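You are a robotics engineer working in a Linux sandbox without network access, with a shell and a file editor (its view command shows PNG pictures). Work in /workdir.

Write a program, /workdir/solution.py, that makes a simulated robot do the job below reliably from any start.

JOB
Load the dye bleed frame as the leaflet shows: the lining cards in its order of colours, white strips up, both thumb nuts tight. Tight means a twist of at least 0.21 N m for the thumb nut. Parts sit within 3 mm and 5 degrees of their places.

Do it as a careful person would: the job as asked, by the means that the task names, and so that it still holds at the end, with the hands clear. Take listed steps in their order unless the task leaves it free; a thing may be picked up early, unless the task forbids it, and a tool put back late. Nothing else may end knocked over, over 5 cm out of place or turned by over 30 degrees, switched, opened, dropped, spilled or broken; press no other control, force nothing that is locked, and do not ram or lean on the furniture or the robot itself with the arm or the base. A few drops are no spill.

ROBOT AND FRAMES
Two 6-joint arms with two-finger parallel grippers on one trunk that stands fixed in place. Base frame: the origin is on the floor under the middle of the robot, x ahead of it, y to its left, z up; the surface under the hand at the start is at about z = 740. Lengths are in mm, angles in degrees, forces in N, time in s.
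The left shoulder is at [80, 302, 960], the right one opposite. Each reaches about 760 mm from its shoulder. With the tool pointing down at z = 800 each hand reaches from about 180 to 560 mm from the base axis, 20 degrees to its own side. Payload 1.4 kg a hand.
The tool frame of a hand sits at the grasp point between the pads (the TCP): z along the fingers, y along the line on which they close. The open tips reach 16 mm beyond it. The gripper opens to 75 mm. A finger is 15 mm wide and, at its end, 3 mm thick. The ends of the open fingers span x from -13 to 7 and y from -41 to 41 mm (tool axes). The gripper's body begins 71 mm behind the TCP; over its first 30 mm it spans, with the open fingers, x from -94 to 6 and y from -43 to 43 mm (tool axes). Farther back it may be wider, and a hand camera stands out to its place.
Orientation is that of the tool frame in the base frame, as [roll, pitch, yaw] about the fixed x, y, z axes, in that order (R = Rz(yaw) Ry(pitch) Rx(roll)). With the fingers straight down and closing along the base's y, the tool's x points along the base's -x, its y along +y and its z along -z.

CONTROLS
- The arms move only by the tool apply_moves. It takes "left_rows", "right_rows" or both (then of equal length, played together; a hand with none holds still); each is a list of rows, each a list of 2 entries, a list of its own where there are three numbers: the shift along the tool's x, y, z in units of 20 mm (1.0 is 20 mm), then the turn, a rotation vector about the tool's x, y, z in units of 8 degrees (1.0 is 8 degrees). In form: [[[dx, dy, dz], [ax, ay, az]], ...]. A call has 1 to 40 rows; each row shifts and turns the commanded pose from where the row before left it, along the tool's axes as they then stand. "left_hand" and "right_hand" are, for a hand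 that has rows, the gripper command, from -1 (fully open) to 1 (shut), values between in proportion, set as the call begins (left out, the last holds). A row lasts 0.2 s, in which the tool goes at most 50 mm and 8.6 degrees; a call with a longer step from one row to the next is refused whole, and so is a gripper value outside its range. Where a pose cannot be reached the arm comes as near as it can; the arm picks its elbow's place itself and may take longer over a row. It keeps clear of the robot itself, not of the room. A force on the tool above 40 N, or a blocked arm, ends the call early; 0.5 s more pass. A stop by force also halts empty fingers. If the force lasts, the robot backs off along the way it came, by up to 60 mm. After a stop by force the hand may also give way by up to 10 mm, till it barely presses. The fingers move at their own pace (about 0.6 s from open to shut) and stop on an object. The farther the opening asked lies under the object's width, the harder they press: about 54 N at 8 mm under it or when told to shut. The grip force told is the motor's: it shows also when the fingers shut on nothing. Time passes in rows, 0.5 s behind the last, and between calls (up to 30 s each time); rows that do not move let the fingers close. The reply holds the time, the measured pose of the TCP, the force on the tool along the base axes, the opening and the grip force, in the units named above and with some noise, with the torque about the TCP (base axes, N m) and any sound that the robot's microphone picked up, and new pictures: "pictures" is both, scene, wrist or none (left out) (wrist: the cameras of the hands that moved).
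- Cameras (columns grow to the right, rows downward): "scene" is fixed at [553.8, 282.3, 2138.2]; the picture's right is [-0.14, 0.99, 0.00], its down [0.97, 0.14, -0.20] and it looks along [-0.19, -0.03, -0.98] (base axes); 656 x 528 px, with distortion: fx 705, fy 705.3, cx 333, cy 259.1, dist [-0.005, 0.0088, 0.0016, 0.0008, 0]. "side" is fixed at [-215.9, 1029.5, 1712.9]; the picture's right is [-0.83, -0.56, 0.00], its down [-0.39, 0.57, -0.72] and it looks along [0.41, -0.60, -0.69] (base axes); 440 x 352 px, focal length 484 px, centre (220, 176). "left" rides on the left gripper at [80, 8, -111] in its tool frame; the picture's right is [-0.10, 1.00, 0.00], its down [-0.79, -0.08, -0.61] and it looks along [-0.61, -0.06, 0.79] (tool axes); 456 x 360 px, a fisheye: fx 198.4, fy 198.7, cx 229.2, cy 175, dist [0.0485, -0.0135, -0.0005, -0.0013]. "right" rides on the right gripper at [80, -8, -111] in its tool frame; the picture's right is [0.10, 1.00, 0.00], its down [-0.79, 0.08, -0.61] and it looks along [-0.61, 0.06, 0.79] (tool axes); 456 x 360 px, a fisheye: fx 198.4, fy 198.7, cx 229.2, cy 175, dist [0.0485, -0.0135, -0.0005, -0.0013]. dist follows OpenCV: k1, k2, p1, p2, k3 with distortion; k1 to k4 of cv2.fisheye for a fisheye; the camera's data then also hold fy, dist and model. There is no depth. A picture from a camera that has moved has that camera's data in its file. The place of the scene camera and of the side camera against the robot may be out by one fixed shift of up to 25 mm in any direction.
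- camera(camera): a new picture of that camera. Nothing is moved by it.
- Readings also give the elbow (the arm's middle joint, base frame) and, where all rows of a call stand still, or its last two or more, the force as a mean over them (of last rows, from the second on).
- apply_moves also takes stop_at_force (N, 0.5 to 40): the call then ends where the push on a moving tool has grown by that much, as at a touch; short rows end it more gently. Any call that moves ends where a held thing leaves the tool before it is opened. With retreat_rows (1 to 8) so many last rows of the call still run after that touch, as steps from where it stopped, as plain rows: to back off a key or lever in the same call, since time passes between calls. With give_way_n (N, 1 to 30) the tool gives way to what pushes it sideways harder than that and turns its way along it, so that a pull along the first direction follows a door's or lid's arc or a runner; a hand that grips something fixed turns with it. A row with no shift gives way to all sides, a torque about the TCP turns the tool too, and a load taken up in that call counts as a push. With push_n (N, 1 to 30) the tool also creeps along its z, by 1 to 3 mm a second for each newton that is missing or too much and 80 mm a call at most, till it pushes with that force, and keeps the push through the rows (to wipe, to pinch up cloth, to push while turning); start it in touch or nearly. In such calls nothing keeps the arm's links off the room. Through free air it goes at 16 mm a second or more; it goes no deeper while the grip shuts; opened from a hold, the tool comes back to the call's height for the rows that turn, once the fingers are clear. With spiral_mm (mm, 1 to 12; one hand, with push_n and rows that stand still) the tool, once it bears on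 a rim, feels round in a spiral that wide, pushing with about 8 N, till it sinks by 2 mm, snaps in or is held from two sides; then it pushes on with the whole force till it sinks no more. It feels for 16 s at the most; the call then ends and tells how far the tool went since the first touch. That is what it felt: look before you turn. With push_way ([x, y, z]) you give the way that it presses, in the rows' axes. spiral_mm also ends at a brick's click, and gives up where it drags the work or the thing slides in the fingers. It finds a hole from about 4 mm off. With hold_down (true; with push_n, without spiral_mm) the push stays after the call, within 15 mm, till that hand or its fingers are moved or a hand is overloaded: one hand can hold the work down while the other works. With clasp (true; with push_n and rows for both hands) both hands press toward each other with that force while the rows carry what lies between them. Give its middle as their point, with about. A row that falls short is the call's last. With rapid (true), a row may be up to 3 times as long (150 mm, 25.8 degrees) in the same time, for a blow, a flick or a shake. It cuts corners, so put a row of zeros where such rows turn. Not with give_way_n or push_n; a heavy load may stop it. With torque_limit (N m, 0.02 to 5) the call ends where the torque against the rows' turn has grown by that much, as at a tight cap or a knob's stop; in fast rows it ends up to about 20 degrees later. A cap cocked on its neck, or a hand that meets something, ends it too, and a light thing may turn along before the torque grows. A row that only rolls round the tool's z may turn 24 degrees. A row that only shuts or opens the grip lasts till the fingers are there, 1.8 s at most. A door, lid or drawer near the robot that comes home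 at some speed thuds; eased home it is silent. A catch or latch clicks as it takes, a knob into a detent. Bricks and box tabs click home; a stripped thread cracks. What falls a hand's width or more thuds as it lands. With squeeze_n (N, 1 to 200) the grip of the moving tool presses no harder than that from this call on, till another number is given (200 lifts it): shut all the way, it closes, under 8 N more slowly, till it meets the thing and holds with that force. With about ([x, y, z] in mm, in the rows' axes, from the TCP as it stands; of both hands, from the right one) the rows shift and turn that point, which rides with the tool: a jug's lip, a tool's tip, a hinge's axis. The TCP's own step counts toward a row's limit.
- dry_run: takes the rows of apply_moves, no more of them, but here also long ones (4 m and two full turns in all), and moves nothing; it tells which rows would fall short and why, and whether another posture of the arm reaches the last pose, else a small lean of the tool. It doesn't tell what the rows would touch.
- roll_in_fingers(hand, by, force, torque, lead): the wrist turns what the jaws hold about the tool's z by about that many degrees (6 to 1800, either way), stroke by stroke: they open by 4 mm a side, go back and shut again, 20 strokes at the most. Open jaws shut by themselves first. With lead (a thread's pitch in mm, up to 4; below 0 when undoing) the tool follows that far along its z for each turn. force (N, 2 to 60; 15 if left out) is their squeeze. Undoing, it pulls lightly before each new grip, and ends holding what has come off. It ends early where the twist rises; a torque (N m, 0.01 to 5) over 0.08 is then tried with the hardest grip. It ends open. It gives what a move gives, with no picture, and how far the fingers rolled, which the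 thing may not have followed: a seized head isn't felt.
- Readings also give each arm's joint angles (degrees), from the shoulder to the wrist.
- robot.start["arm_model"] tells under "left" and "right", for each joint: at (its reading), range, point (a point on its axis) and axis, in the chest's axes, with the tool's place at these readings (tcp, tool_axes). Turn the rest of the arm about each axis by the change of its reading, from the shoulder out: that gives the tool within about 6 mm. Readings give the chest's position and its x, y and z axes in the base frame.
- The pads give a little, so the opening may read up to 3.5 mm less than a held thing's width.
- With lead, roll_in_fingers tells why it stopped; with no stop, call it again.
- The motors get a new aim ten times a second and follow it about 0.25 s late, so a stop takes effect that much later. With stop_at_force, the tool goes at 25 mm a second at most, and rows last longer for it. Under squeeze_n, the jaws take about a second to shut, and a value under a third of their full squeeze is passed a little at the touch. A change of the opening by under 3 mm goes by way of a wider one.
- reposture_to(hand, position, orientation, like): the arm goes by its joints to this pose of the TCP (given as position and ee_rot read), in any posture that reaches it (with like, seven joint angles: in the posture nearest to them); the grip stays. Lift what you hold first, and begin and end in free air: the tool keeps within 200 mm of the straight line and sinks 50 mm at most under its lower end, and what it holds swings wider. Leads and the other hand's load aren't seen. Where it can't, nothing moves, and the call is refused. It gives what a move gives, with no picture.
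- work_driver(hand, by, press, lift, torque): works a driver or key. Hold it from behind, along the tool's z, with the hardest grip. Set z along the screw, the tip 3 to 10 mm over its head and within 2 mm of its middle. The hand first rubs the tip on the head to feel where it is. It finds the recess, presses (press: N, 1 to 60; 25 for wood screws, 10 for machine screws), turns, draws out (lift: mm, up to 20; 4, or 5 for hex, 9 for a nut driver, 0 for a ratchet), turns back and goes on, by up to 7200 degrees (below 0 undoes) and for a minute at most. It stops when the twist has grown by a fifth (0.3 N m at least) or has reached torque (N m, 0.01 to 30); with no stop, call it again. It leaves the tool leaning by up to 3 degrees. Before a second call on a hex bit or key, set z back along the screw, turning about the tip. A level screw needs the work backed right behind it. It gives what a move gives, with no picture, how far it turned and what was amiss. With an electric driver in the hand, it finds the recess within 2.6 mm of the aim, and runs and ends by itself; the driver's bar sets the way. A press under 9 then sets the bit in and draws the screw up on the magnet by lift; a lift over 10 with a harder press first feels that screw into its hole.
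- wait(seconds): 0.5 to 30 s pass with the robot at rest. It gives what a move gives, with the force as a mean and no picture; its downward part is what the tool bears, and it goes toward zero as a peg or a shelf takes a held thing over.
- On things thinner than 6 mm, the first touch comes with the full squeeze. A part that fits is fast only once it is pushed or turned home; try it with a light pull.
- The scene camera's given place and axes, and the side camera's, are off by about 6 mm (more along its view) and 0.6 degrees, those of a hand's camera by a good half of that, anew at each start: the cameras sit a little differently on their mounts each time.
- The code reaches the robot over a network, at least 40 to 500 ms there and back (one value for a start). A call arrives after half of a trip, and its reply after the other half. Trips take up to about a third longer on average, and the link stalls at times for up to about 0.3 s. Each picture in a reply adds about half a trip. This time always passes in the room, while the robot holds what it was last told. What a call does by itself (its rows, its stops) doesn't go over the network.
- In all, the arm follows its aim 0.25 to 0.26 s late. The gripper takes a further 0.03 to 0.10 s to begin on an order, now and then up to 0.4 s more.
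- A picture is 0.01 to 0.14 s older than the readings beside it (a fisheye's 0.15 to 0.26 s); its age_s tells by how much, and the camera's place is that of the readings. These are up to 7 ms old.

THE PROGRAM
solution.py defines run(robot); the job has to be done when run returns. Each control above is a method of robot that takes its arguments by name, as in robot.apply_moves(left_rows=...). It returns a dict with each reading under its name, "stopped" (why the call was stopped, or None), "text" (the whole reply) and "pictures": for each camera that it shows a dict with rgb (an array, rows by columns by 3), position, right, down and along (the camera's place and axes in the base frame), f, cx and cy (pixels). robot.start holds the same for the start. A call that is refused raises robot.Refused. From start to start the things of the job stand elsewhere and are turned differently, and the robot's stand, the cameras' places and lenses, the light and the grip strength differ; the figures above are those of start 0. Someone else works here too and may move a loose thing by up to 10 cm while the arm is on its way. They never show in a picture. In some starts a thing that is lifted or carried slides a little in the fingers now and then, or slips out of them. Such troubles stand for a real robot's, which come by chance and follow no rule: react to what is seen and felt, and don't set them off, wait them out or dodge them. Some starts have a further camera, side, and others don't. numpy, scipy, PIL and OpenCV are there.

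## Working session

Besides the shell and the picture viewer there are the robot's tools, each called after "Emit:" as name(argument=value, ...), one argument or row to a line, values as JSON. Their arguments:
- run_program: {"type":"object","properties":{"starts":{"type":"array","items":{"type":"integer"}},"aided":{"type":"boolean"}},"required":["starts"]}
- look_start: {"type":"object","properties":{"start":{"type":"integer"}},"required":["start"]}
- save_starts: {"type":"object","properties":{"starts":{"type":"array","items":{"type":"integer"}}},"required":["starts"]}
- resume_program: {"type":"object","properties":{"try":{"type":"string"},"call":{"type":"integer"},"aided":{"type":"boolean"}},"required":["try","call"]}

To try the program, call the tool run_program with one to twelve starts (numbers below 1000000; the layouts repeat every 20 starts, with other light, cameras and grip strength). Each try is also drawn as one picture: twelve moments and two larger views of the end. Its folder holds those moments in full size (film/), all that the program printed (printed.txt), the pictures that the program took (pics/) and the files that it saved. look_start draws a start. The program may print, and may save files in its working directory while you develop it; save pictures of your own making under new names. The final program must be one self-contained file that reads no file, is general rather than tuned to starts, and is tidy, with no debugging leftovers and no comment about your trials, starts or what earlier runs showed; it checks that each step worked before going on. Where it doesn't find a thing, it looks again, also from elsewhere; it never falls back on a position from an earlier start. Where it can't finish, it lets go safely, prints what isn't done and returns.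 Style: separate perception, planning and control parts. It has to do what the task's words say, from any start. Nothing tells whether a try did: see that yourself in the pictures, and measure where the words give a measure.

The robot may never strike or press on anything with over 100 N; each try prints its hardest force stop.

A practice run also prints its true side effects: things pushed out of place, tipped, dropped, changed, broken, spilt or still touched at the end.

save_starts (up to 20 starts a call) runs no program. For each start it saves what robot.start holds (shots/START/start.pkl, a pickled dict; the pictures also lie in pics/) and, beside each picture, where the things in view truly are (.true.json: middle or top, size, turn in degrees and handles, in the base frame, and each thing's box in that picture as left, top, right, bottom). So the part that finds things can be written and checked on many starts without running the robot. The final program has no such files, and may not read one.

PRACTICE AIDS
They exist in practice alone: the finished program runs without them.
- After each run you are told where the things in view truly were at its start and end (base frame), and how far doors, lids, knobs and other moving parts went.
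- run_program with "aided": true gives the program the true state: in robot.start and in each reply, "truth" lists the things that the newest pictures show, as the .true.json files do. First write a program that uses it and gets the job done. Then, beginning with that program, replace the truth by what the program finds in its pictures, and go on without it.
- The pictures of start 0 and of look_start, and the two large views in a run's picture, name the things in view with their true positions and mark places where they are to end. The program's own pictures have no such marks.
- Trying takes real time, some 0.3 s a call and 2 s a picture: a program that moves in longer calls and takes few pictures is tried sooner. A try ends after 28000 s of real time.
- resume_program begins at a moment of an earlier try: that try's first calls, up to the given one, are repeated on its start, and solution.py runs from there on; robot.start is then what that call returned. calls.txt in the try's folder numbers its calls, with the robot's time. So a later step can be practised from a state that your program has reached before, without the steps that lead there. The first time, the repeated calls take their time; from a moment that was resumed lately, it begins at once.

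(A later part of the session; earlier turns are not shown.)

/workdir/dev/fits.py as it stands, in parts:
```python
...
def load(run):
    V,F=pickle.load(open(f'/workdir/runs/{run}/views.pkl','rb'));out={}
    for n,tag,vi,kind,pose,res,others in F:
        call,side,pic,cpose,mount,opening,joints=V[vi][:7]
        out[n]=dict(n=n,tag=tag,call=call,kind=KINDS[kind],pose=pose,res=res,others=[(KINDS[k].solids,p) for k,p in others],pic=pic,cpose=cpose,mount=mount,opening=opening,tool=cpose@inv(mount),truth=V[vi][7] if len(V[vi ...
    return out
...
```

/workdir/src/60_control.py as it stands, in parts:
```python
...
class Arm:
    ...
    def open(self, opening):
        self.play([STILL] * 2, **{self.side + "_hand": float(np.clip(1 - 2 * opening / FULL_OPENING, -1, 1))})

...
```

```bash
cd /workdir && sed -n '/=== FILL 1/,/176.9/p' runs/019_start0/out.txt | cut -c1-170 | head -30; echo; sed -n '/183.1 #82 === FILL 2/,/292.9/p' runs/019_start2/out.txt | cut -c1-170 | head -70; cat src/50_planning.py | head -120
```

```text
 144.0 #73 === FILL 1 pin
 144.0 #73 pick left pin [317.68 207.28 744.  ]
 152.4 #76     level pin [ 0.51 -0.03  0.57  0.12 -0.11 -0.  ] sup 0.91 ev 21 z 4.6 v027
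 154.7 #78     level pin [-0.3   0.2   0.16  0.3  -0.22 -0.  ] sup 0.96 ev 23 z 4.2 v028
 158.0 #81     settle True [ 0.19  0.09  0.16  0.09  0.25 -0.46]
 162.1 #83   shut 8.5 tips [51.59 51.47 53.35 53.23] [-0.8 -0.2  1. ]
 164.9 #85     held pin [ 1.26  0.74  0.09  1.09 -0.32 -0.  ] sup 1.00 ev 24 z 40.3 v029
 169.5 #87   TEXT stopped in row 1 (left hand): the held thing left the tool; the commanded pose is now the measured one
 169.5 #87 !!! TROUBLE the left arm was stopped: stopped in row 1 (left hand): the held thing left the tool; the commanded pose is now the measured one
 176.9 #91 survey [('base', 485, 321, 0), ('tray', 407, 559, 0), ('tray', 411, -56, 0), ('pin t', 294, 187, 0), ('red c', 413, -112, 12), ('green', 307, -7, 12), ('yello'
 176.9 #92 === FILL 1 pin
 176.9 #92 pick left pin [314.68 164.06 744.  ]

 183.1 #82 === FILL 2 pin
 183.1 #82 pick left pin [340.26 211.68 744.  ]
 192.8 #85     level pin [ 4.74  1.84  0.2  -0.12  0.08  0.  ] sup 0.79 ev 9 z 4.2 v038
 195.5 #87     level pin [-0.38  1.35 -0.47  0.35 -0.23 -0.  ] sup 0.82 ev 10 z 3.5 v039
 198.4 #89     settle True [-0.08 -0.05 -0.36  0.15  0.36 -0.27]
 202.9 #91   shut 8.7 tips [51.   50.93 51.86 51.8 ] [-1.3  0.1  1.4]
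 206.2 #93     held pin [ 1.16  0.45  0.05  0.46 -0.76 -0.  ] sup 0.89 ev 12 z 38.6 v040
 209.4 #95     level base [-0.78  0.88 -0.85 -0.05  0.26 -0.07] sup 0.93 ev 125 z -0.8 v041
 209.4 #95     held pin [-0.24 -0.21 -0.03 -0.07  0.08  0.  ] sup 0.84 ev 15 z 51.6 v042
 209.4 #95       at [ 0.2 -1.2 52.3] T-est [ 0.5  0.2 -0.3] tilt 1/0
 209.4 #95  enter 18.0 tilt 0 drop 0.5 lean 4
 213.0 #97   TEXT stopped in row 1 (left hand): the held thing left the tool; the commanded pose is now the measured one
 213.0 #97 !!! TROUBLE the left arm was stopped: stopped in row 1 (left hand): the held thing left the tool; the commanded pose is now the measured one
 221.5 #101 survey [('base', 480, 272, 0), ('tray', 429, 491, 0), ('tray', 421, -78, 0), ('pin t', 318, 228, 0), ('red c', 421, -135, 12), ('green', 312, -29, 12), ('yell
 221.5 #102 === FILL 2 pin
 221.5 #102 pick left pin [342.   163.25 744.  ]
 238.7 #105     level pin [ 0.51  2.46  0.2   0.02 -0.03 -0.  ] sup 0.76 ev 6 z 4.2 v044
 241.7 #107     level pin [-2.8   1.87 -0.84  0.07 -0.07 -0.  ] sup 0.90 ev 11 z 3.2 v045
 244.6 #109     settle True [-0.17  0.41  0.6   0.25  0.19 -0.12]
 249.1 #111   shut 8.4 tips [50.05 50.01 51.82 51.78] [-1.8  0.9  1. ]
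 252.3 #113     held pin [ 0.16  0.2   0.03  0.46 -0.06 -0.  ] sup 0.96 ev 13 z 38.4 v046
 256.2 #115     level base [ 1.46 -0.18 -1.81  0.18  0.13 -0.07] sup 0.96 ev 125 z -1.8 v047
 256.2 #115     held pin [-1.1  -0.32 -0.02 -0.35  0.55 -0.  ] sup 0.90 ev 13 z 61.7 v048
 256.2 #115       at [-3.  -0.7 63.4] T-est [0.8 0.2 0.6] tilt 1/1
 256.2 #115  enter 18.0 tilt 0 drop 0.5 lean 10
 260.2 #117     level base [-1.04 -0.77 -3.37  0.51  0.03 -0.19] sup 0.97 ev 127 z -3.4 v049
 260.2 #117     held pin [-2.22 -0.02 -0.06 -0.26  1.31  0.  ] sup 0.74 ev 11 z 60.0 v050
 260.2 #117       at [ 1.1 -4.8 63.1] T-est [ 0.1 -0.3  0.9] tilt 2/2
 262.9 #119   FORCE [-0.6 -0.2 23.5]
 265.4 #121   FORCE [-1.4  0.6 23.1]
 267.9 #123   FORCE [-1.   0.4 22.8]
 272.8 #127     settle False [  7.3    3.6  -41.73   1.49   2.64   0.57]
 273.9 #128     level base [ 0.51  0.72 -3.12  0.2   0.25 -0.03] sup 0.95 ev 127 z -3.1 v051
 273.9 #128     held pin [ 0.88  0.8   0.1   0.99 -0.34  0.  ] sup 0.83 ev 15 z 59.6 v052
 273.9 #128       at [  6.8 -11.8  62.5] T-est [0.3 0.6 0.6] tilt 2/3
 286.5 #138     settle False [-5.81  1.1  -0.29  0.32  0.54 -0.11]
 287.6 #139     level base [-1.35  0.27 -1.01  0.3   0.07 -0.09] sup 0.86 ev 93 z -1.0 v053
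 287.6 #139     held pin [ 0.82 -0.77  0.11 -1.   -0.15  0.  ] sup 0.90 ev 11 z 18.5 v054
 287.6 #139       at [ 6.7 -6.1 19.3] T-est [0.7 0.2 0.7] tilt 1/1
 292.9 #142     level base [-0.23 -1.75 -0.92  0.26  0.   -0.13] sup 0.86 ev 94 z -0.9 v055
# ======================================================================================
# Planning: grips, placements, viewpoints and routes that are within reach and clear of things.
# Options are compared by their cost; an option that cannot be done costs infinitely much.
# ======================================================================================

LEAST_MARGIN, LEAST_GAP, ROUTE_GAP = 1.5, 1.0, 15.0
FINGERTIP = 15.7
LEANS = np.arange(-10.0, 41.0, 5.0)
TRAY_SHIFT = 42.0
PARKED = np.array([-85.0, -5.0, 100.0, 75.0, 90.0, 0.0])
SURROUNDINGS = [([Block(1500, 4000, BENCH - 30, BENCH, x=950), Block(256, 874, 783, 848, x=51)]
                 + [Rod(45, 848, 1020, SHOULDER[0], sign * SHOULDER[1]) for sign in (1, -1)], np.eye(4))]


class Handling:
    """How a kind of part is gripped: the fingertips' height over its underside, the squeeze, and
    the most that it may be tilted sideways while it is put in."""

    def __init__(self, tips, most_tilt=0.0, squeeze=200.0):
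        self.tips, self.most_tilt, self.squeeze = tips, most_tilt, squeeze


HANDLING = {PIN: Handling(47.0), PLATE: Handling(-1.5, 10.0), TOP_PLATE: Handling(0.0, 8.0), WASHER: Handling(-2.5),
            NUT: Handling(6.5), RAIL: Handling(2.0),
            **{card: Handling(-3.0, 10.0, squeeze=8.0) for card in CARDS.values()}}


class Gate:
    """A height at which a part's underside passes into something, and its corners that must pass."""

    def __init__(self, height, along=0.0, across=0.0):
        self.height, self.across = height, across
        self.corners = np.array([(x, y, 0.0) for x in (along, -along) for y in (across, -across)])


class Slot:
    """A part's seat on the base, and the gates on its way there."""

    def __init__(self, kind, place, height, gates):
        self.kind, self.seat, self.gates = kind, shift(*place, height), gates


def assembly(colours):
    """The slots in the order in which the leaflet fills them."""
    slots, height = [Slot(PIN, hole, HOLE_FLOOR, [Gate(DECK)]) for hole in HOLES], DECK
    between_studs, between_pins = Gate(STUD_TOP, STUDS[0][0]), Gate(PIN_TOP, HOLES[0][0], PLATE.width / 2)
    for kind in [layer for colour in colours for layer in (PLATE, CARDS[colour])] + [PLATE]:
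        slots.append(Slot(kind, (0, 0), height, [between_studs, between_pins]))
        height += kind.face
    slots.append(Slot(TOP_PLATE, (0, 0), height, [between_studs]))
    for kind, beneath in ((WASHER, TOP_PLATE), (NUT, WASHER)):
        height += beneath.face
        slots += [Slot(kind, stud, height, [Gate(STUD_TOP)]) for stud in STUDS]
    return slots


@functools.lru_cache
def hand_spheres(opening):
    """The hand as rows (x, y, z, radius) in the tool frame."""
    levels = [-71.0, -49.0, -30.0, -15.6, -7.0, 12.8, FINGERTIP]
    back, front, thick = [-94, -68.6, -42.7, -29.4, -21.5, -5.3, -4.6], [9, 9, 8.7, 8.5, 8.2, 7.5, 5.8], [25, 20, 12, 6.3, 5.4, 3, 3]
    finger = []
    for z in np.r_[FINGERTIP:-40:-3.5, -45:-71:-6]:
        xs, ys = (np.linspace(start, end, int((end - start) / (4 if z > -40 else 8)) + 2) for start, end in (
            (np.interp(z, levels, back), np.interp(z, levels, front)), (0.0, np.interp(z, levels, thick))))
        finger += [(x, opening / 2 + y, z, 0) for x in xs for y in ys if x in xs[[0, -1]] or y in ys[[0, -1]]]
    body = [(x, y, -85, 14) for x in range(-84, 0, 16) for y in span(32, 16)]
    wrist = [(WRIST_IN_TOOL[0], 0, z, 38) for z in range(-120, -260, -25)]
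    camera = [(x, 0, -122, 14) for x in range(0, 70, 14)] + [(86, 0, -116, 22)]
    return np.vstack([finger, np.multiply(finger, [1, -1, 1, 1]), body, wrist, camera])


def part_spheres(kind):
    body = kind.solids[0]
    if kind.is_round:
        return np.array([(0, 0, z, body.radius) for z in np.linspace(min(body.radius, kind.face / 2), kind.face, 8)])
    return np.c_[grid(*body.high[:2], 7.0).reshape(-1, 3) + kind.face / 2 * UP][:, [0, 1, 2, 2]]


def moved_spheres(pose, spheres):
    return np.c_[apply(pose, spheres[:, :3]), spheres[:, 3]]


def fingertips(opening):
    return np.array([(x, sign * (opening / 2 + 1.5), FINGERTIP) for x in (5.8, -4.6) for sign in (1, -1)])


def opening_for(kind):
    return min(FULL_OPENING, kind.width + 15)


class Obstacles:
    """The solids of some shapes and of the robot's surroundings, in the base frame."""

    def __init__(self, shapes):
        solids = [(solid, pose) for group, pose in SURROUNDINGS + shapes for solid in group if solid.planes is not None]
        corners = [apply(pose, solid.corners()) for solid, pose in solids]
        self.low, self.high = np.array([c.min(axis=0) for c in corners]), np.array([c.max(axis=0) for c in corners])
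        self.planes = [(solid.planes * [1, 1, 1, -1]) @ inv(pose) for solid, pose in solids]

    def gap(self, spheres, pose, above=-np.inf, enough=25.0):
        """The least distance from the spheres to the solids that reach above some height."""
        points, radii = apply(pose, spheres[:, :3]).T.copy(), spheres[:, 3]
        low, high = (points - radii).min(axis=1) - enough, (points + radii).max(axis=1) + enough
        near = np.all((self.low < high) & (self.high > low), axis=1) & (self.high[:, 2] > above)
        return min([enough] + [((self.planes[index][:, :3] @ points + self.planes[index][:, 3:]).max(axis=0) - radii).min()
                               for index in np.flatnonzero(near)])


def strain(arm, poses):
    """The cost of working near the ends of the arm's reach."""
    margin = min(joint_margin(arm.calibration.joints(pose)) for pose in poses)
    return 4 / margin if margin > LEAST_MARGIN else np.inf


def tightness(obstacles, tool, opening, doubt=0.0):
    """The cost of bringing the hand near to things, other than those beneath its fingertips."""
    gap = obstacles.gap(hand_spheres(opening), tool, apply(tool, fingertips(opening))[:, 2].min() + 0.6) - doubt
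    return 5 / gap if gap > LEAST_GAP else np.inf
```

```bash
cd /workdir && sed -n '120,400p' src/50_planning.py
```

```text
def cheapest(options, further, patience=np.inf):
    """The best of (cost, option) pairs; `further` gives an option's remaining cost and its plan."""
    best = np.inf, None
    for cost, option in sorted(options, key=lambda pair: pair[0]):
        if cost >= best[0] or patience <= 0:
            break
        more, plan = further(*option)
        patience -= more < np.inf
        if cost + more < best[0]:
            best = cost + more, plan
    return best


def yaws_for(kind):
    return np.arange(0.0, 360.0, kind.period or 15.0)


def grip_on(kind, lean, offset=0.0, side=0.0):
    """The tool's pose in the frame of a part that it grips."""
    attitude = pointing(0, lean, side)
    tips = apply(attitude, fingertips(kind.width))[:, 2]
    middle = apply(attitude, [1 + 0.07 * lean, 0, FINGERTIP - 3])
    return shift(offset - middle[0], -middle[1], HANDLING[kind].tips - max(tips[::2].min(), tips[1::2].min())) @ attitude


class Grasp:
    """A way to pick a thing up: the turn of its frame, and the tool's pose in the turned frame."""

    def __init__(self, yaw, grip):
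        self.yaw, self.grip = yaw, grip

    def tool(self, thing, world):
        """The tool's pose, and by how much it had to be raised to keep the fingertips off the floor."""
        tool = thing.pose @ turn(z=self.yaw) @ self.grip
        tips, floor = self.footing(tool, thing, world)
        rise = max(0.0, np.max(BENCH + floor - tips[:, 2]))
        return shift(z=rise) @ tool, rise

    @staticmethod
    def footing(tool, thing, world):
        """The fingertips, shut and open, and the height of the floor beneath them."""
        tips = apply(tool, np.vstack([fingertips(thing.kind.width), fingertips(opening_for(thing.kind))]))
        return tips, world.floor(tips, world.shapes_near(thing), height_of(thing.pose) + 2)


@functools.lru_cache
def grips_for(kind, plain):
    """Rows (cost, grip, the part's pose in the tool frame if the grip had no sideways tilt)."""
    offsets, sides = ([0.0], [0.0]) if plain or kind.is_round else (span(8, 8), span(12, 2))
    return [((abs(lean - 14) / 22) ** 3 + abs(offset) / 30 + abs(side) / 8 + (side / 7) ** 2,
             grip_on(kind, lean, offset, side), inv(grip_on(kind, lean, offset)))
            for lean, offset, side in itertools.product(LEANS, offsets, sides)]


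def remembered(cost):
    """A function of a pose that is worked out once for each pose."""
    known = functools.lru_cache(None)(lambda numbers: cost(np.reshape(numbers, (4, 4))))
    return lambda pose: known(tuple(pose.ravel()))


def plan_grasp(arm, thing, world, onward=lambda held: 0.0, plain=False, obstacles=None):
    """The best grasp, given the `onward` cost of a part's pose in the tool frame: (cost, grasp)."""
    kind, obstacles = thing.kind, obstacles or Obstacles(world.shapes(but=thing))

    def further(grasp):
        tool = thing.pose @ turn(z=grasp.yaw) @ grasp.grip
        cost = strain(arm, [tool, shift(z=22) @ tool])
        if cost < np.inf:
            tool, rise = grasp.tool(thing, world)
            overlap = kind.face - HANDLING[kind].tips - rise
            cost += 3 / overlap if overlap > 2.2 else np.inf
            cost += 3 * (rise > 0 and np.ptp(grasp.footing(tool, thing, world)[1]) > 1)
            cost += max(tightness(obstacles, tool, opening) for opening in (kind.width, opening_for(kind)))
        return cost, grasp

    return cheapest([(cost + onward(held), (Grasp(yaw, grip),)) for cost, grip, held in grips_for(kind, plain)
                     for yaw in yaws_for(kind)], further)


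class Placement:
    """A way to put a held part in: its attitude on the seat, and the height of its release."""

    def __init__(self, attitude, drop):
        self.attitude, self.drop = attitude, drop


def plan_placement(arm, kind, held, seat, rise, obstacles, most=0.0):
    """The best placement of a part that comes down from `rise` mm above, tilted by so much at most."""
    options = []
    lowest = np.vstack([apply(inv(held), fingertips(kind.width))] + [solid.corners() for solid in kind.solids])
    for yaw, side in itertools.product(yaws_for(kind), span(most, 2)):
        attitude = turn(z=yaw) @ turn(x=side)
        tool, drop = seat @ attitude @ inv(held), 0.5 - apply(attitude, lowest)[:, 2].min()
        cost = abs(side) / (most + 1) * 3 + strain(arm, [shift(z=drop) @ tool, shift(z=rise + drop) @ tool])
        options.append((cost, (attitude, tool, drop)))

    def further(attitude, tool, least):
        return cheapest([(0.15 * extra, (least + extra,)) for extra in (0, 2, 4, 6, 8, 11)],
                        lambda drop: (tightness(obstacles, shift(z=drop) @ tool, kind.width + 8), Placement(attitude, drop)))

    return cheapest(options, further)


def plan_filling(arm, slot, held, world, obstacles):
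    seat = world.base.pose @ slot.seat
    cost, placement = plan_placement(arm, slot.kind, held, seat, slot.gates[0].height + 6 - height_of(seat),
                                     obstacles, HANDLING[slot.kind].most_tilt)
    if slot.kind is NUT and placement:
        start, end = plan_stroke(arm, seat @ shift(z=8), held, yaw_of(placement.attitude))
        cost += 300 / min(start - end + 1, 200)
    return cost, placement


def filling_cost(arm, slot, world):
    """The cost of filling a slot, as a function of the part's pose in the tool frame."""
    obstacles = Obstacles(world.shapes())
    return remembered(lambda held: plan_filling(arm, slot, held, world, obstacles)[0])


def distance_from(arm, pose):
    return norm(pose[:2, 3] - mirrored(arm.side, shift(*SHOULDER))[:2, 3])


def resting_places(kind, world, carrier, taker, onward, count=25):
    """Free places on the bench or on rails from which `taker` can go on with a part: (cost, (seat,))."""
    obstacles, body = Obstacles(world.shapes()), part_spheres(kind)
    spots = [(shift(*point), np.arange(0.0, 180.0, 180.0 if kind.is_round else 22.5), 1.0)
             for point in (BENCH_MIDDLE + grid(*BENCH_EXTENT, 20.0)).reshape(-1, 3)
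             if depth_within(world.outline, point) > kind.solids[0].reach + 12]
    spots += [(tray.pose @ shift(along, row, RAIL_TOP), [0.0], 0.0) for tray in world.trays for row in TRAY_ROWS
              for along in span(92 - kind.solids[0].reach, 20) if tray.kind is TRAY and not kind.is_round]
    options, places = [], []
    for spot_pose, yaws, cost in spots:
        far = np.array([distance_from(arm, spot_pose) for arm in (carrier, taker)])
        if far.max() < 630 and obstacles.gap(body[:1] * 0 + [0, 0, 2, kind.width / 2], spot_pose, spot_pose[2, 3] + 1) > 8:
            options += [(cost + np.sum(((far - 360) / 170) ** 4), spot_pose @ turn(z=yaw)) for yaw in yaws]
    for cost, seat in sorted(options, key=lambda option: option[0]):
        room = obstacles.gap(body, seat, seat[2, 3] + 1)
        if room > 8 and len(places) < count:
            cost += 12 / room + plan_grasp(taker, Thing(kind, seat), world, onward, True, obstacles)[0]
            places += [(cost, (seat,))] * bool(cost < np.inf)
    return places


def plan_rest(arm, kind, held, places, obstacles):
    """Where and how to put a held part down: (cost, (seat, placement))."""
    def further(seat):
        cost, placement = plan_placement(arm, kind, held, seat, 15, obstacles)
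        return cost, (seat, placement)

    return cheapest(places, further, patience=6)


def plan_relay(carrier, taker, thing, world, onward):
    """How to take a part to where `taker` can pick it up well: (cost, carrier, onward cost, places)."""
    places, obstacles = resting_places(thing.kind, world, carrier, taker, onward), Obstacles(world.shapes(but=thing))
    resting = remembered(lambda held: plan_rest(carrier, thing.kind, held, places, obstacles)[0] / 2)
    return plan_grasp(carrier, thing, world, resting, obstacles=obstacles)[0], carrier, resting, places


def plan_drawing(arm, tray, thing, world):
    """How to draw a tray nearer for the sake of a part on it: (cost, (rail, grasp, shift))."""
    riders = [tray] + world.lying_on(tray)
    others = Obstacles([shape for shape in world.shapes() if not any(shape[1] is rider.pose for rider in riders)])
    rim = np.insert(tray.kind.solids[0].outline(1000 * UP)[::4, :3], 3, 0, axis=1)
    inward = mirrored(arm.side, shift(*SHOULDER))[:2, 3] - thing.pose[:2, 3]
    for angle in (0, 15, -15, 30, -30, 45, -45):
        draw = shift(*apply(turn(z=angle), np.r_[TRAY_SHIFT * unit(inward), 0]))
        if others.gap(rim, draw @ tray.pose, BENCH + 1) > 6:
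            break
    else:
        return np.inf, None

    def further(rail):
        cost, grasp = plan_grasp(arm, rail, world, plain=True)
        return cost + (strain(arm, [draw @ grasp.tool(rail, world)[0]]) if grasp else 0), (rail, grasp, draw)

    return cheapest([(np.hypot(along, across / 3) / 40, (Thing(RAIL, tray.pose @ shift(along, across, TRAY_FLOOR)),))
                     for along in span(75, 25) for across in RAILS], further)


def viewpoint(arm, target, yaw, lean, distance, obstacles):
    """Joint angles for a look at a point, tipped outward as far as reach requires; or None."""
    outward = target[:2] - mirrored(arm.side, shift(*SHOULDER))[:2, 3]
    facing = shift(*target) @ turn(z=np.degrees(np.arctan2(outward[1], outward[0])))
    for tip in range(0, 55, 5):
        tool = facing @ turn(y=-tip) @ pointing(yaw, lean) @ shift(-10, 0, -distance)
        joints = arm.calibration.joints(tool)
        if joint_margin(joints) > 2 * LEAST_MARGIN and obstacles.gap(hand_spheres(FULL_OPENING), tool) > 20:
            return joints
    return None


def raised(arm, joints, rise):
    """Joint angles that lift the tool: straight up if it reaches there, else by the shoulder."""
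    tool = arm.calibration.tool(joints)
    upright = arm.calibration.joints(shift(z=rise) @ tool)
    if joint_margin(upright) > min(LEAST_MARGIN, joint_margin(joints)) - 1e-3:
        return upright
    return joints + np.eye(6)[1] * rise / joint_effects(arm.side, joints, tool[:3, 3])[2, 1]


def plan_route(arm, goal, spheres, obstacles):
    """Joint angles, one for each row, that lead to the goal at the lowest level that is clear."""
    ends = [arm.joints, goal]
    tools = [arm.calibration.tool(joints) for joints in ends]
    heights = [np.min(apply(tool, spheres[:, :3])[:, 2] - spheres[:, 3]) - BENCH for tool in tools]
    gaps = np.array([obstacles.gap(spheres, tool) for tool in tools])
    best_slack, best = -np.inf, None
    for level in (0, 40, 65, 90, 115, 145, 190, 250):
        first, last = (raised(arm, joints, max(0.0, level - height)) for joints, height in zip(ends, heights))
        path, slack = [], np.inf
        for start, end in ((ends[0], first), (first, last), (last, goal)):
            length = norm((arm.calibration.tool(end) - arm.calibration.tool(start))[:3, 3])
            path += list(np.linspace(start, end, int(np.ceil(max(length / 28, np.abs(end - start).max() / 5.5) - 0.01)) + 1)[1:])
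        for joints in path[:-1]:
            tool = arm.calibration.tool(joints)
            wanted = np.min(gaps - 1.5 + 0.15 * norm([(tool - end)[:3, 3] for end in tools], axis=1))
            slack = min(slack, obstacles.gap(spheres, tool) - min(ROUTE_GAP, wanted))
            if slack < best_slack:
                break
        if slack > best_slack:
            best_slack, best = slack, path or [goal]
        if slack >= 0:
            break
    return best


def plan_stroke(arm, axis, held, yaw):
    """The ends of the range of turns about a stud, around `yaw`, through which a nut can be led."""
    ends = []
    for way in (5.0, -5.0):
        end = yaw
        while abs(end - yaw) < 240 and strain(arm, [axis @ turn(z=end + way) @ inv(held)]) < 2 / LEAST_MARGIN:
            end += way
        ends.append(end)
    return ends
```

```bash
cd /workdir && sed -n '/81.2 #24 === FILL 0/,/#60 /p' runs/019_start14/out.txt | cut -c1-150 | head -60; echo; sed -n '/77.5 #24 === FILL 0/,/#50 /p' runs/019_start18/out.txt | cut -c1-150 | head -40
```

```text
  81.2 #24 === FILL 0 pin
  81.2 #24 pick left pin [351.83 317.12 744.  ]
  86.9 #27     level pin [-0.22  3.26  1.45  0.19 -0.1  -0.  ] sup 0.94 ev 23 z 5.5 v012
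  89.2 #29     level pin [ 2.12 -0.45  0.58  0.25 -0.12  0.  ] sup 0.96 ev 24 z 4.6 v013
  91.6 #31     settle True [-0.3  -0.92  0.6   0.17  0.21 -0.24]
  95.6 #33   shut 8.7 tips [50.65 50.52 52.39 52.26] [-1.  -0.6  0.5]
  98.5 #35     held pin [ 0.86  0.19  0.02  0.33 -0.54 -0.  ] sup 1.00 ev 25 z 38.9 v014
 104.7 #37     level base [-0.56 -1.05 -0.23  0.07 -0.25 -0.44] sup 0.87 ev 103 z -0.2 v015
 104.7 #37     held pin [ 0.14  0.46 -0.01  0.34 -0.08  0.  ] sup 0.65 ev 7 z 50.6 v016
 104.7 #37       at [ 1.2  0.9 50.7] T-est [-0.3  0.6 -0.7] tilt 1/0
 104.7 #37  enter 18.0 tilt 0 drop 0.5 lean 9
 107.5 #39     level base [ 0.7  -0.6  -0.77 -0.14 -0.12  0.12] sup 0.89 ev 96 z -0.8 v017
 107.5 #39     held pin [ 0.4  -0.2  -0.   -0.13 -0.19  0.  ] sup 0.63 ev 5 z 20.7 v018
 107.5 #39       at [ 0.5  1.5 21.5] T-est [-0.6  0.5 -1.5] tilt 1/0
 108.7 #40     settle True [-0.08 -0.26 -0.22 -0.12  0.33 -0.22]
 109.5 #41     level base [ 0.49 -0.4  -0.61 -0.13  0.03  0.16] sup 0.86 ev 99 z -0.6 v019
 109.5 #41     SLID from sup 0.50 ev 2
 109.5 #41     held pin [ 12.21  -1.36  -3.67  -1.21 -11.89  -0.05] sup 0.81 ev 12 z 16.6 v020
 109.5 #41       at [-11.4  -6.6  17.3] T-est [5.1 2.8 2.3] tilt 1/12
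 109.5 #41   CAUGHT 18.0 pin
 113.6 #44     level base [-0.96  0.41 -0.68 -0.78  0.2  -0.31] sup 0.83 ev 94 z -0.7 v021
 113.6 #44     held pin [-0.23 -0.27 -0.01 -0.22  0.1   0.  ] sup 0.87 ev 11 z 51.3 v022
 113.6 #44       at [-0.5 -1.4 52.5] T-est [5.  0.9 2.5] tilt 12/1
 113.6 #44  enter 18.0 tilt 0 drop 0.5 lean 3
 116.7 #46     level base [ 0.24 -0.01 -0.36  0.14  0.02 -0.05] sup 0.74 ev 78 z -0.4 v023
 116.7 #46     held pin [ 0.32 -0.13 -0.02 -0.12 -0.03 -0.  ] sup 0.81 ev 7 z 19.3 v024
 116.7 #46       at [ 0.2  1.7 19.6] T-est [ 5.6 -0.2  4.4] tilt 12/1
 122.0 #51     settle True [-0.56 -0.33  0.38  0.21  1.47 -0.73]
 122.8 #52     level base [ 0.68 -0.6  -0.87 -1.   -0.05  0.44] sup 0.87 ev 94 z -0.9 v025
 122.8 #52     held pin [ 0.17 -0.19 -0.03 -0.15  0.07  0.  ] sup 0.74 ev 5 z 20.3 v026
 122.8 #52       at [-0.5 -2.1 21.8] T-est [4.6 1.  3.2] tilt 12/1
 126.4 #55     level base [-0.32 -0.06 -1.21 -1.2  -0.14 -0.17] sup 0.85 ev 84 z -1.2 v027
 126.4 #55       at [ 0.1  0.4 15.2] T-est [4.6 0.9 2.8] tilt 13/0
 126.4 #55   excess -2.8 [ 1. -1.  5.]
 126.4 #55   passed 18.0 pin
 131.9 #59     level base [ 0.58  0.53 -1.49 -0.92 -0.07  0.16] sup 0.85 ev 90 z -1.5 v028
 131.9 #59       at [ 1.2 -0.2 15. ] T-est [4.9 0.4 3. ] tilt 14/1
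 131.9 #59   NOT DOWN
 135.3 #62     level base [ 0.48 -0.23 -0.61 -0.78  0.16 -0.11] sup 0.83 ev 100 z -0.6 v029
 135.3 #62     held pin [-0.83  0.14 -0.03  0.18  0.55  0.  ] sup 0.93 ev 12 z 51.3 v030
 135.3 #62       at [ 0.6 -2.5 52.4] T-est [4.  0.7 2.6] tilt 13/1
 135.3 #62  enter 18.0 tilt 0 drop 0.5 lean 3
 138.4 #64     level base [-0.04 -0.08 -0.82 -0.82 -0.07  0.09] sup 0.85 ev 88 z -0.8 v031
 138.4 #64     held pin [ 1.44 -0.23  0.01 -0.22 -0.72  0.  ] sup 0.86 ev 7 z 20.1 v032
 138.4 #64       at [ 1.  -0.2 21.3] T-est [4.4 0.1 2.7] tilt 12/0
 140.6 #66     settle True [-0.41  0.13  0.14  0.23  0.57 -0.91]
 141.4 #67     level base [-0.67  0.2  -0.18  0.3  -0.04 -0.33] sup 0.80 ev 80 z -0.2 v033
 141.4 #67     held pin [-0.29  0.15 -0.05  0.25  0.38 -0.  ] sup 0.86 ev 7 z 19.6 v034
 141.4 #67       at [ 0.3 -1.7 19.7] T-est [ 4.9 -0.2  4.3] tilt 12/2
 143.7 #69     settle True [-0.2  -0.3   1.27  0.    1.3   0.24]
 144.5 #70     level base [-0.9  -0.06 -1.01 -1.02 -0.06  0.09] sup 0.83 ev 83 z -1.0 v035
 144.5 #70     held pin [ 0.15 -0.13 -0.03  0.04  0.07 -0.  ] sup 0.70 ev 4 z 19.7 v036
 144.5 #70       at [ 1.  -1.8 21.3] T-est [4.3 0.7 2.7] tilt 12/0
 147.8 #73     settle True [-0.49 -0.28 -0.7   0.24  0.38 -0.64]
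 148.6 #74     level base [-0.24 -0.32 -0.89 -1.29 -0.24  0.15] sup 0.85 ev 89 z -0.9 v037
 148.6 #74     held pin [ 0.12 -0.27 -0.03 -0.15  0.1  -0.  ] sup 0.81 ev 7 z 20.1 v038
 148.6 #74       at [ 0.1 -2.5 21.6] T-est [3.9 0.6 2.4] tilt 12/0
 152.4 #77     level base [-0.1  -0.14 -0.95 -1.04 -0.04 -0.13] sup 0.81 ev 80 z -0.9 v039
 152.4 #77       at [ 1.   0.7 15.1] T-est [4.  0.3 2.9] tilt 13/1
 152.4 #77   excess -2.9 [ 0.3 -0.1  2.2]

  77.5 #24 === FILL 0 pin
  77.5 #24 pick right pin [ 309.26 -311.52  744.  ]
  83.0 #27     level pin [-1.1  -1.13  0.1  -0.25 -0.08 -0.  ] sup 0.85 ev 8 z 4.1 v012
  85.2 #29     level pin [ 0.26  0.71 -0.66 -0.26 -0.1  -0.  ] sup 0.71 ev 5 z 3.3 v013
  87.5 #31     settle True [ 0.45 -0.09  1.01 -0.01  0.32 -0.14]
  91.5 #33   shut 8.6 tips [49.29 49.4  51.95 52.07] [0.8 0.7 0.8]
  94.3 #35     held pin [ 1.63 -0.19  0.14 -0.64 -0.92  0.  ] sup 0.81 ev 8 z 38.1 v014
  97.4 #37     level base [ 0.46  1.01  0.03  0.51  0.22 -0.27] sup 0.79 ev 72 z 0.0 v015
  97.4 #37     held pin [-0.1  -0.1  -0.03 -0.11  0.18 -0.  ] sup 0.70 ev 8 z 50.4 v016
  97.4 #37       at [-1.6  0.5 50.2] T-est [ 1.5  1.  -0.2] tilt 1/0
  97.4 #37  enter 18.0 tilt 0 drop 0.5 lean 14
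 100.2 #39     level base [ 0.2  -0.21 -0.35  0.26  0.22  0.08] sup 0.86 ev 72 z -0.4 v017
 100.2 #39     held pin [ 0.48  0.22  0.02  0.26 -0.25  0.  ] sup 0.60 ev 4 z 20.1 v018
 100.2 #39       at [-0.8  0.8 20.4] T-est [ 1.6  1.1 -0.4] tilt 1/1
 101.3 #40     settle True [-0.33  0.01 -0.08 -0.44  0.04  0.12]
 102.1 #41     level base [ 0.06  0.14  1.06  0.48 -0.05 -0.25] sup 0.84 ev 62 z 1.1 v019
 102.1 #41     held pin [ 0.73  0.15  0.02  0.11 -0.39 -0.  ] sup 0.57 ev 3 z 20.7 v020
 102.1 #41       at [ 0.2 -2.2 19.3] T-est [2.  0.9 0.7] tilt 1/0
 103.3 #42     settle True [-0.15 -0.42  1.19 -0.49 -0.03 -0.99]
 104.1 #43     level base [-1.22 -0.9   0.65  0.12  0.36  0.14] sup 0.81 ev 64 z 0.6 v021
 104.1 #43     held pin [ 0.53  0.45  0.05  0.69 -0.17  0.  ] sup 0.63 ev 5 z 21.4 v022
 104.1 #43       at [ 1.6 -0.4 20.9] T-est [ 1.7  0.6 -0.8] tilt 1/1
 105.2 #44     settle True [ 0.11 -0.19  0.66 -0.75 -0.26 -0.46]
 106.0 #45     level base [-0.72 -0.22  0.4   0.18  0.29 -0.13] sup 0.84 ev 66 z 0.4 v023
 106.0 #45     SLID from sup 0.51 ev 2
 106.0 #45     held pin [ 12.19   0.27  -4.23   0.08 -11.74  -0.09] sup 0.80 ev 10 z 16.6 v024
 106.0 #45       at [-8.9 -7.1 16.2] T-est [7.  4.  5.3] tilt 1/11
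 106.0 #45   CAUGHT 18.0 pin
 109.6 #48     level base [0.35 0.82 0.45 0.23 0.18 0.01] sup 0.86 ev 81 z 0.5 v025
 109.6 #48     held pin [-0.44 -0.19 -0.02 -0.2   0.05  0.  ] sup 0.80 ev 10 z 50.9 v026
 109.6 #48       at [-1.  -1.  50.4] T-est [5.4 3.8 5.6] tilt 12/1
 109.6 #48  enter 18.0 tilt 0 drop 0.5 lean 2
 112.6 #50     level base [ 0.53  0.1  -0.05  0.5  -0.16  0.03] sup 0.79 ev 55 z -0.0 v027
```

```bash
cd /workdir && for s in 0 10 2 15 11 14 17 18; do d=runs/019_start$s; echo $s $(stat -c %y $d/v001* | cut -c12-19) $(stat -c %y $d/out.txt | cut -c12-19) $(stat -c %y $d/film.png | cut -c12-19) pics $(ls $d/pics | grep -c png) $(tail -1 $d/out.txt); done; for s in 10 11 15 17; do echo "--- $s"; grep "FILL\|CAUGHT\|NOT DOWN\|SLID\|TROUBLE\|FORCE\|TEXT\|seated" runs/019_start$s/out.txt | grep -v "=== FILL" | cut -c1-110 | head -34; done
```

```text
0 22:14:42 22:19:07 00:00:00 pics 49 268.0 #150 END built 3 cpu 54
10 22:15:06 22:40:44 00:00:00 pics 228 1468.4 #859 END built 17 cpu 71
2 22:15:06 22:24:22 00:00:00 pics 83 596.9 #361 END built 2 cpu 59
15 22:14:33 22:23:00 00:00:00 pics 111 496.5 #333 END built 7 cpu 61
11 22:15:06 22:58:46 00:00:00 pics 279 2170.8 #1260 END built 18 cpu 70
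14 22:14:34 22:23:49 00:00:00 pics 114 555.1 #354 END built 0 cpu 72
17 22:14:41 22:23:52 00:00:00 pics 118 523.7 #366 END built 7 cpu 71
18 22:15:05 22:22:05 00:00:00 pics 97 422.6 #287 END built 3 cpu 59
--- 10
 145.4 #61     seated pin [ 0.2  -0.14  1.7   0.36  0.4   0.  ] sup 1.00 ev 25 z 5.8 v030
 196.0 #90     seated pin [-1.35 -0.73 -1.37  0.13  0.7  -0.  ] sup 0.83 ev 15 z 3.3 v045
 245.9 #120     seated pin [-1.32 -0.74 -0.64  0.02  0.4  -0.  ] sup 0.80 ev 10 z 4.1 v060
 296.6 #148   CAUGHT 18.0 pin
 327.5 #171     seated pin [-0.12 -0.06  0.62 -0.04  0.08 -0.  ] sup 1.00 ev 18 z 5.0 v081
 371.6 #195   CAUGHT 86.0 plate
 417.7 #227     seated plate [-0.42 -0.33 -1.92  0.01  0.09  0.06] sup 0.97 ev 73 z 16.8 v110
 484.3 #269     seated red card [-1.15  0.44 -1.02 -0.08 -0.17  0.51] sup 0.80 ev 62 z 23.6 v133
 560.7 #318     seated plate [-0.26 -0.74 -1.77  0.12  0.22  0.38] sup 0.97 ev 73 z 25.7 v156
 617.7 #353     seated green card [-0.78  0.44 -1.13  0.38 -0.2   0.22] sup 0.78 ev 58 z 32.3 v177
 678.6 #390     seated plate [ 0.12 -0.24 -1.05  0.15  1.35 -0.18] sup 1.00 ev 75 z 34.7 v198
 702.4 #403     SLID from sup 0.60 ev 22
 752.2 #439     seated yellow card [-1.19 -0.58 -1.66 -0.13 -0.12  0.38] sup 0.89 ev 83 z 41.1 v222
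 816.5 #477     SLID from sup 0.89 ev 35
 821.6 #480     seated plate [-0.24 -0.35 -2.1   0.21 -0.02  0.2 ] sup 0.94 ev 69 z 43.7 v245
 874.6 #512     seated purple card [-0.66  0.17 -1.85 -0.01 -0.36 -0.03] sup 0.80 ev 62 z 49.8 v266
 929.4 #546     seated plate [ 0.11  0.24 -1.95 -0.33  0.98 -0.29] sup 0.84 ev 62 z 52.7 v287
 990.5 #586     seated top plate [ 0.24  0.3  -0.75  0.77  0.33  0.05] sup 0.88 ev 66 z 59.6 v304
1033.4 #612     seated washer [ 0.03 -0.38 -0.42  0.85  0.64  0.  ] sup 0.73 ev 11 z 67.5 v319
1081.1 #641     seated washer [-0.2   0.46 -0.77 -0.06 -0.92  0.  ] sup 0.75 ev 14 z 67.1 v336
1131.2 #666     seated thumb nut [-0.98  0.89  0.52 -0.25 -0.56 -0.  ] sup 0.82 ev 42 z 77.6 v346
1152.4 #674     seated thumb nut [-0.45  0.44  1.82 -0.1  -0.37  0.  ] sup 0.88 ev 46 z 77.4 v347
1174.3 #682     seated thumb nut [ 0.27  0.77  1.47  0.04  0.07 -0.  ] sup 0.88 ev 43 z 76.9 v348
1197.7 #692     seated thumb nut [-0.19  0.6   1.62  0.48  0.04  0.  ] sup 0.82 ev 40 z 76.5 v349
1217.8 #699     seated thumb nut [-0.25  0.66  1.42  0.68 -0.03 -0.  ] sup 0.82 ev 40 z 76.0 v350
1238.8 #707     seated thumb nut [-0.09  0.07  1.49  0.7  -0.4   0.  ] sup 0.88 ev 42 z 75.4 v351
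1261.4 #716     seated thumb nut [-0.37  0.18  0.99  0.6   0.3   0.  ] sup 0.79 ev 37 z 74.4 v352
1284.1 #725     seated thumb nut [ 0.52 -0.16  1.1   0.58 -0.09  0.  ] sup 0.77 ev 35 z 73.5 v353
1324.6 #753     seated thumb nut [-0.25  0.79  1.6   0.58  0.11 -0.  ] sup 0.80 ev 35 z 73.1 v354
1364.0 #780     seated thumb nut [-0.42  0.01  1.29  0.4   0.21 -0.  ] sup 0.79 ev 34 z 72.4 v355
1401.2 #805     seated thumb nut [-0.23  0.66  1.28  0.21 -0.01 -0.  ] sup 0.79 ev 33 z 71.7 v356
1451.1 #846     seated thumb nut [-0.07  0.49  2.03  0.41  0.42  0.  ] sup 0.77 ev 31 z 71.7 v357
1461.0 #853     seated thumb nut [-0.4   0.28  0.43 -0.01  0.8   0.  ] sup 0.79 ev 35 z 71.4 v359
1461.0 #853 !!! TROUBLE no thumb nut is to be seen
--- 11
 136.5 #52     seated pin [ 0.85 -0.93  1.56 -0.4   0.26  0.  ] sup 0.98 ev 25 z 4.2 v026
 185.2 #77     seated pin [-0.05 -0.83 -0.21 -0.66  0.09 -0.  ] sup 0.88 ev 11 z 3.8 v039
 247.9 #114     seated pin [-0.92  1.08 -3.38 -0.16 -0.24 -0.  ] sup 0.92 ev 22 z -0.3 v054
 291.5 #139     seated pin [-0.15 -0.02  0.2  -0.3   0.06  0.  ] sup 0.97 ev 16 z 4.2 v067
 331.4 #160   CAUGHT 86.0 plate
 386.2 #200   CAUGHT 64.0 plate
 401.4 #210   CAUGHT 86.0 plate
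 440.3 #235     seated plate [-0.73 -0.27 -2.01  0.3   0.25  0.08] sup 0.95 ev 66 z 15.5 v118
 505.7 #273     seated red card [-2.42  0.2  -3.16  0.4   0.79  0.06] sup 0.78 ev 57 z 20.4 v141
 548.3 #291   CAUGHT 86.0 plate
 569.2 #306     SLID from sup 0.70 ev 24
 604.2 #330     seated plate [-0.31  0.42 -1.84  0.67  0.43 -0.14] sup 0.99 ev 69 z 24.7 v172
 679.6 #375     seated green card [-2.96 -0.51 -3.29 -0.79  1.3   0.53] sup 0.65 ev 49 z 29.3 v196
 742.0 #409     seated plate [-0.27 -0.72 -1.28  0.72  1.56 -0.26] sup 0.95 ev 61 z 33.8 v217
 795.7 #439     seated yellow card [-0.57 -0.49 -0.99  0.1  -0.25 -0.03] sup 0.83 ev 68 z 40.6 v235
 855.0 #473   CAUGHT 64.0 plate
 909.7 #513     SLID from sup 0.82 ev 27
 915.3 #516     seated plate [ 0.04  0.52 -1.85  0.03  0.77  0.17] sup 0.97 ev 69 z 42.5 v276
 970.2 #547     seated purple card [ 1.82  0.85  0.96  1.59 -1.61 -0.16] sup 0.69 ev 44 z 51.7 v295
1044.8 #592     seated plate [-0.57  0.37 -2.02  0.34  0.36  0.13] sup 0.83 ev 59 z 51.2 v320
1110.5 #634     seated top plate [ 0.12  0.89 -0.85  0.06 -0.05 -0.12] sup 0.81 ev 65 z 59.0 v339
1153.5 #658     seated washer [-0.29 -0.12 -0.04 -0.46 -0.43 -0.  ] sup 0.68 ev 12 z 66.6 v353
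1194.7 #680   CAUGHT 86.0 washer
1225.2 #702     seated washer [ 0.03 -0.3  -1.17  0.26  0.57 -0.  ] sup 0.71 ev 10 z 66.2 v379
1282.1 #728     seated thumb nut [-1.11  0.24 -0.09  0.07 -0.05  0.  ] sup 0.78 ev 34 z 76.7 v391
1304.2 #736     seated thumb nut [-0.01 -0.16  1.33 -0.01 -0.22 -0.  ] sup 0.83 ev 37 z 76.0 v392
1324.8 #743     seated thumb nut [-0.34 -0.28  1.99  0.06  0.3   0.  ] sup 0.83 ev 39 z 76.0 v393
1345.0 #750     seated thumb nut [ 0.15 -0.06  0.93  0.5  -0.02  0.  ] sup 0.83 ev 37 z 74.9 v394
1366.6 #758     seated thumb nut [-0.51 -0.4   1.63  0.16  0.25  0.  ] sup 0.77 ev 34 z 74.6 v395
1386.8 #765     seated thumb nut [ 0.39 -0.48  0.94  0.22  0.2   0.  ] sup 0.80 ev 33 z 73.5 v396
1426.2 #791     seated thumb nut [ 0.18 -0.37  1.16  0.61  0.17 -0.  ] sup 0.77 ev 31 z 72.7 v397
1468.4 #819     seated thumb nut [-0.01 -0.42  0.96  0.32 -0.09 -0.  ] sup 0.68 ev 23 z 71.6 v398
1511.5 #848     seated thumb nut [ 0.16 -0.38  1.66  0.19  0.27  0.  ] sup 0.74 ev 28 z 71.3 v399
1552.4 #875     seated thumb nut [-0.22 -0.48  1.47  0.54  0.31  0.  ] sup 0.67 ev 19 z 70.7 v400
--- 15
 125.4 #61     seated pin [-0.39 -0.47  1.21  0.59  0.94 -0.  ] sup 0.92 ev 13 z 4.9 v026
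 169.0 #92     seated pin [-0.75 -0.99 -1.51 -0.33  0.11 -0.  ] sup 0.98 ev 21 z 2.2 v041
 212.4 #122     seated pin [ 0.17 -1.28  3.35  0.54 -0.12 -0.  ] sup 0.94 ev 23 z 6.8 v056
 250.5 #148     seated pin [-0.28  0.2   1.25 -0.47  0.13 -0.  ] sup 1.00 ev 27 z 5.3 v069
 306.0 #190     seated plate [-0.42 -0.05 -2.29  0.23  0.02 -0.21] sup 0.99 ev 78 z 15.9 v090
 358.0 #226     seated red card [-0.67 -0.45 -0.85 -0.08 -0.36  0.34] sup 0.81 ev 64 z 23.4 v111
 396.4 #251   CAUGHT 86.0 plate
 431.7 #282     seated plate [-0.16  0.61 -1.88  0.24 -0.01 -0.11] sup 0.97 ev 72 z 25.4 v146
 491.0 #328     seated green card [-1.75  0.14 -3.52  0.26  0.51 -0.43] sup 0.80 ev 59 z 29.8 v167
 491.0 #328 !!! TROUBLE the green card does not sit right
 496.5 #331 !!! TROUBLE no green card is to be seen
 496.5 #332 !!! TROUBLE no green card is to be seen
 496.5 #333 !!! TROUBLE no green card is to be seen
--- 17
 120.0 #51     seated pin [-0.13  0.87 -0.4   0.13  0.28 -0.  ] sup 1.00 ev 18 z 3.0 v024
 160.6 #79     seated pin [ 0.44 -0.06  0.67 -0.83  0.01  0.  ] sup 0.93 ev 16 z 4.8 v037
 196.7 #104     seated pin [ 1.01 -0.23  1.04 -0.34  0.31  0.  ] sup 0.77 ev 7 z 5.0 v050
 237.1 #135     seated pin [-0.83 -0.05 -0.09  0.08  0.45  0.  ] sup 0.62 ev 1 z 3.9 v064
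 274.5 #161   CAUGHT 86.0 plate
 317.0 #199     seated plate [-0.61 -0.46 -1.97  0.23  0.06  0.44] sup 0.99 ev 68 z 16.1 v099
 370.0 #238     seated red card [ 0.63 -0.99 -0.33  0.15 -0.43  0.33] sup 0.85 ev 62 z 23.7 v122
 406.1 #264   CAUGHT 86.0 plate
 458.7 #313     seated plate [-0.38  0.35 -1.93  0.19  0.1   0.14] sup 0.81 ev 56 z 25.2 v157
 517.7 #361     seated green card [-1.96  0.2  -4.48  0.09  1.51 -0.08] sup 0.68 ev 37 z 28.6 v180
 517.7 #361 !!! TROUBLE the green card does not sit right
 523.7 #364 !!! TROUBLE no green card is to be seen
 523.7 #365 !!! TROUBLE no green card is to be seen
 523.7 #366 !!! TROUBLE no green card is to be seen
```

```bash
cd /workdir && grep "survey" runs/019_start10/out.txt | cut -c1-420; tail -12 runs/019_start10/out.txt | cut -c1-150; ls runs/019_start10 | grep survey; cat dev/v.py; python3 - <<'E'
import json
t=json.load(open('shots/10/pics/000_scene.true.json'))
t=t['things'] if isinstance(t,dict) else t
for x in t:
    if 'nut' in x['name'] or 'top' in x['name']: print(x)
E
```

```text
  12.2 #4 survey [('base', 479, 215, 0), ('tray', 446, -49, 0), ('tray', 422, 561, 0), ('pin t', 296, 195, 0), ('red c', 448, -105, 12), ('green', 343, 0, 12), ('yello', 444, 5, 12), ('purpl', 348, -109, 12), ('top p', 547, -45, 12), ('plate', 519, 500, 12), ('plate', 418, 507, 12), ('plate', 317, 513, 12), ('plate', 425, 618, 12), ('plate', 324, 624, 12), ('thumb', 458, 351, 0), ('washe', 270, 166, 12), ('washe', 26
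  71.5 #22 survey [('base', 470, 226, 0), ('tray', 437, -38, 0), ('tray', 415, 571, 0), ('pin t', 287, 207, 0), ('red c', 438, -94, 12), ('green', 333, 11, 12), ('yello', 434, 16, 12), ('purpl', 338, -98, 12), ('top p', 537, -34, 12), ('plate', 511, 512, 12), ('plate', 410, 519, 12), ('plate', 309, 526, 12), ('plate', 418, 631, 12), ('plate', 316, 638, 12), ('thumb', 449, 362, 0), ('washe', 260, 238, 12), ('washe', 2
1468.4 #856 survey [('base', 470, 226, 0), ('tray', 436, -38, 0), ('tray', 415, 575, 0)] v360
1468.4 #857 survey [('base', 470, 226, 0), ('tray', 436, -38, 0), ('tray', 415, 575, 0)] v361
1468.4 #858 survey [('base', 470, 226, 0), ('tray', 436, -38, 0), ('tray', 415, 575, 0)] v362
1461.0 #853 === FILL 17 thumb nut
1461.0 #853 !!! TROUBLE no thumb nut is to be seen
1468.4 #856 survey [('base', 470, 226, 0), ('tray', 436, -38, 0), ('tray', 415, 575, 0)] v360
1468.4 #857 === FILL 17 thumb nut
1468.4 #857 !!! TROUBLE no thumb nut is to be seen
1468.4 #857 survey [('base', 470, 226, 0), ('tray', 436, -38, 0), ('tray', 415, 575, 0)] v361
1468.4 #858 === FILL 17 thumb nut
1468.4 #858 !!! TROUBLE no thumb nut is to be seen
1468.4 #858 survey [('base', 470, 226, 0), ('tray', 436, -38, 0), ('tray', 415, 575, 0)] v362
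1468.4 #859 === FILL 17 thumb nut
1468.4 #859 !!! TROUBLE no thumb nut is to be seen
1468.4 #859 END built 17 cpu 71
v001_survey.jpg
v010_survey.jpg
v360_survey.jpg
v361_survey.jpg
v362_survey.jpg
import cv2,glob,numpy as np,sys,os
# v.py RUN x0,y0,x1,y1 scale cols n n n
run=sys.argv[1];box=eval(sys.argv[2]);s=float(sys.argv[3]);cols=int(sys.argv[4]);ims=[]
for n in sys.argv[5:]:
    f=sorted(glob.glob(f'/workdir/runs/{run}/v{int(n):03d}*'))[0];im=cv2.imread(f)
    if box: im=im[box[1]:box[3],box[0]:box[2]]
    im=cv2.resize(im,None,fx=s,fy=s,interpolation=cv2.INTER_AREA);cv2.putText(im,os.path.basename(f)[1:-4],(4,14),0,.45,(0,255,255),1);ims.append(im)
H=max(i.shape[0] for i in ims);W=max(i.shape[1] for i in ims)
ims=[cv2.copyMakeBorder(i,0,H-i.shape[0],0,W-i.shape[1],0) for i in ims]
while len(ims)%cols: ims.append(ims[0]*0)
if os.path.exists('/workdir/tmp/a.png'): os.remove('/workdir/tmp/a.png')
cv2.imwrite('/workdir/tmp/a.png',np.vstack([np.hstack(ims[i:i+cols]) for i in range(0,len(ims),cols)]))
```

```bash
cd /workdir && python3 dev/v.py 019_start14 330,120,590,460 1 5 14 16 18 20 22 24 26 30 32 34
```

```text
(no output)
```

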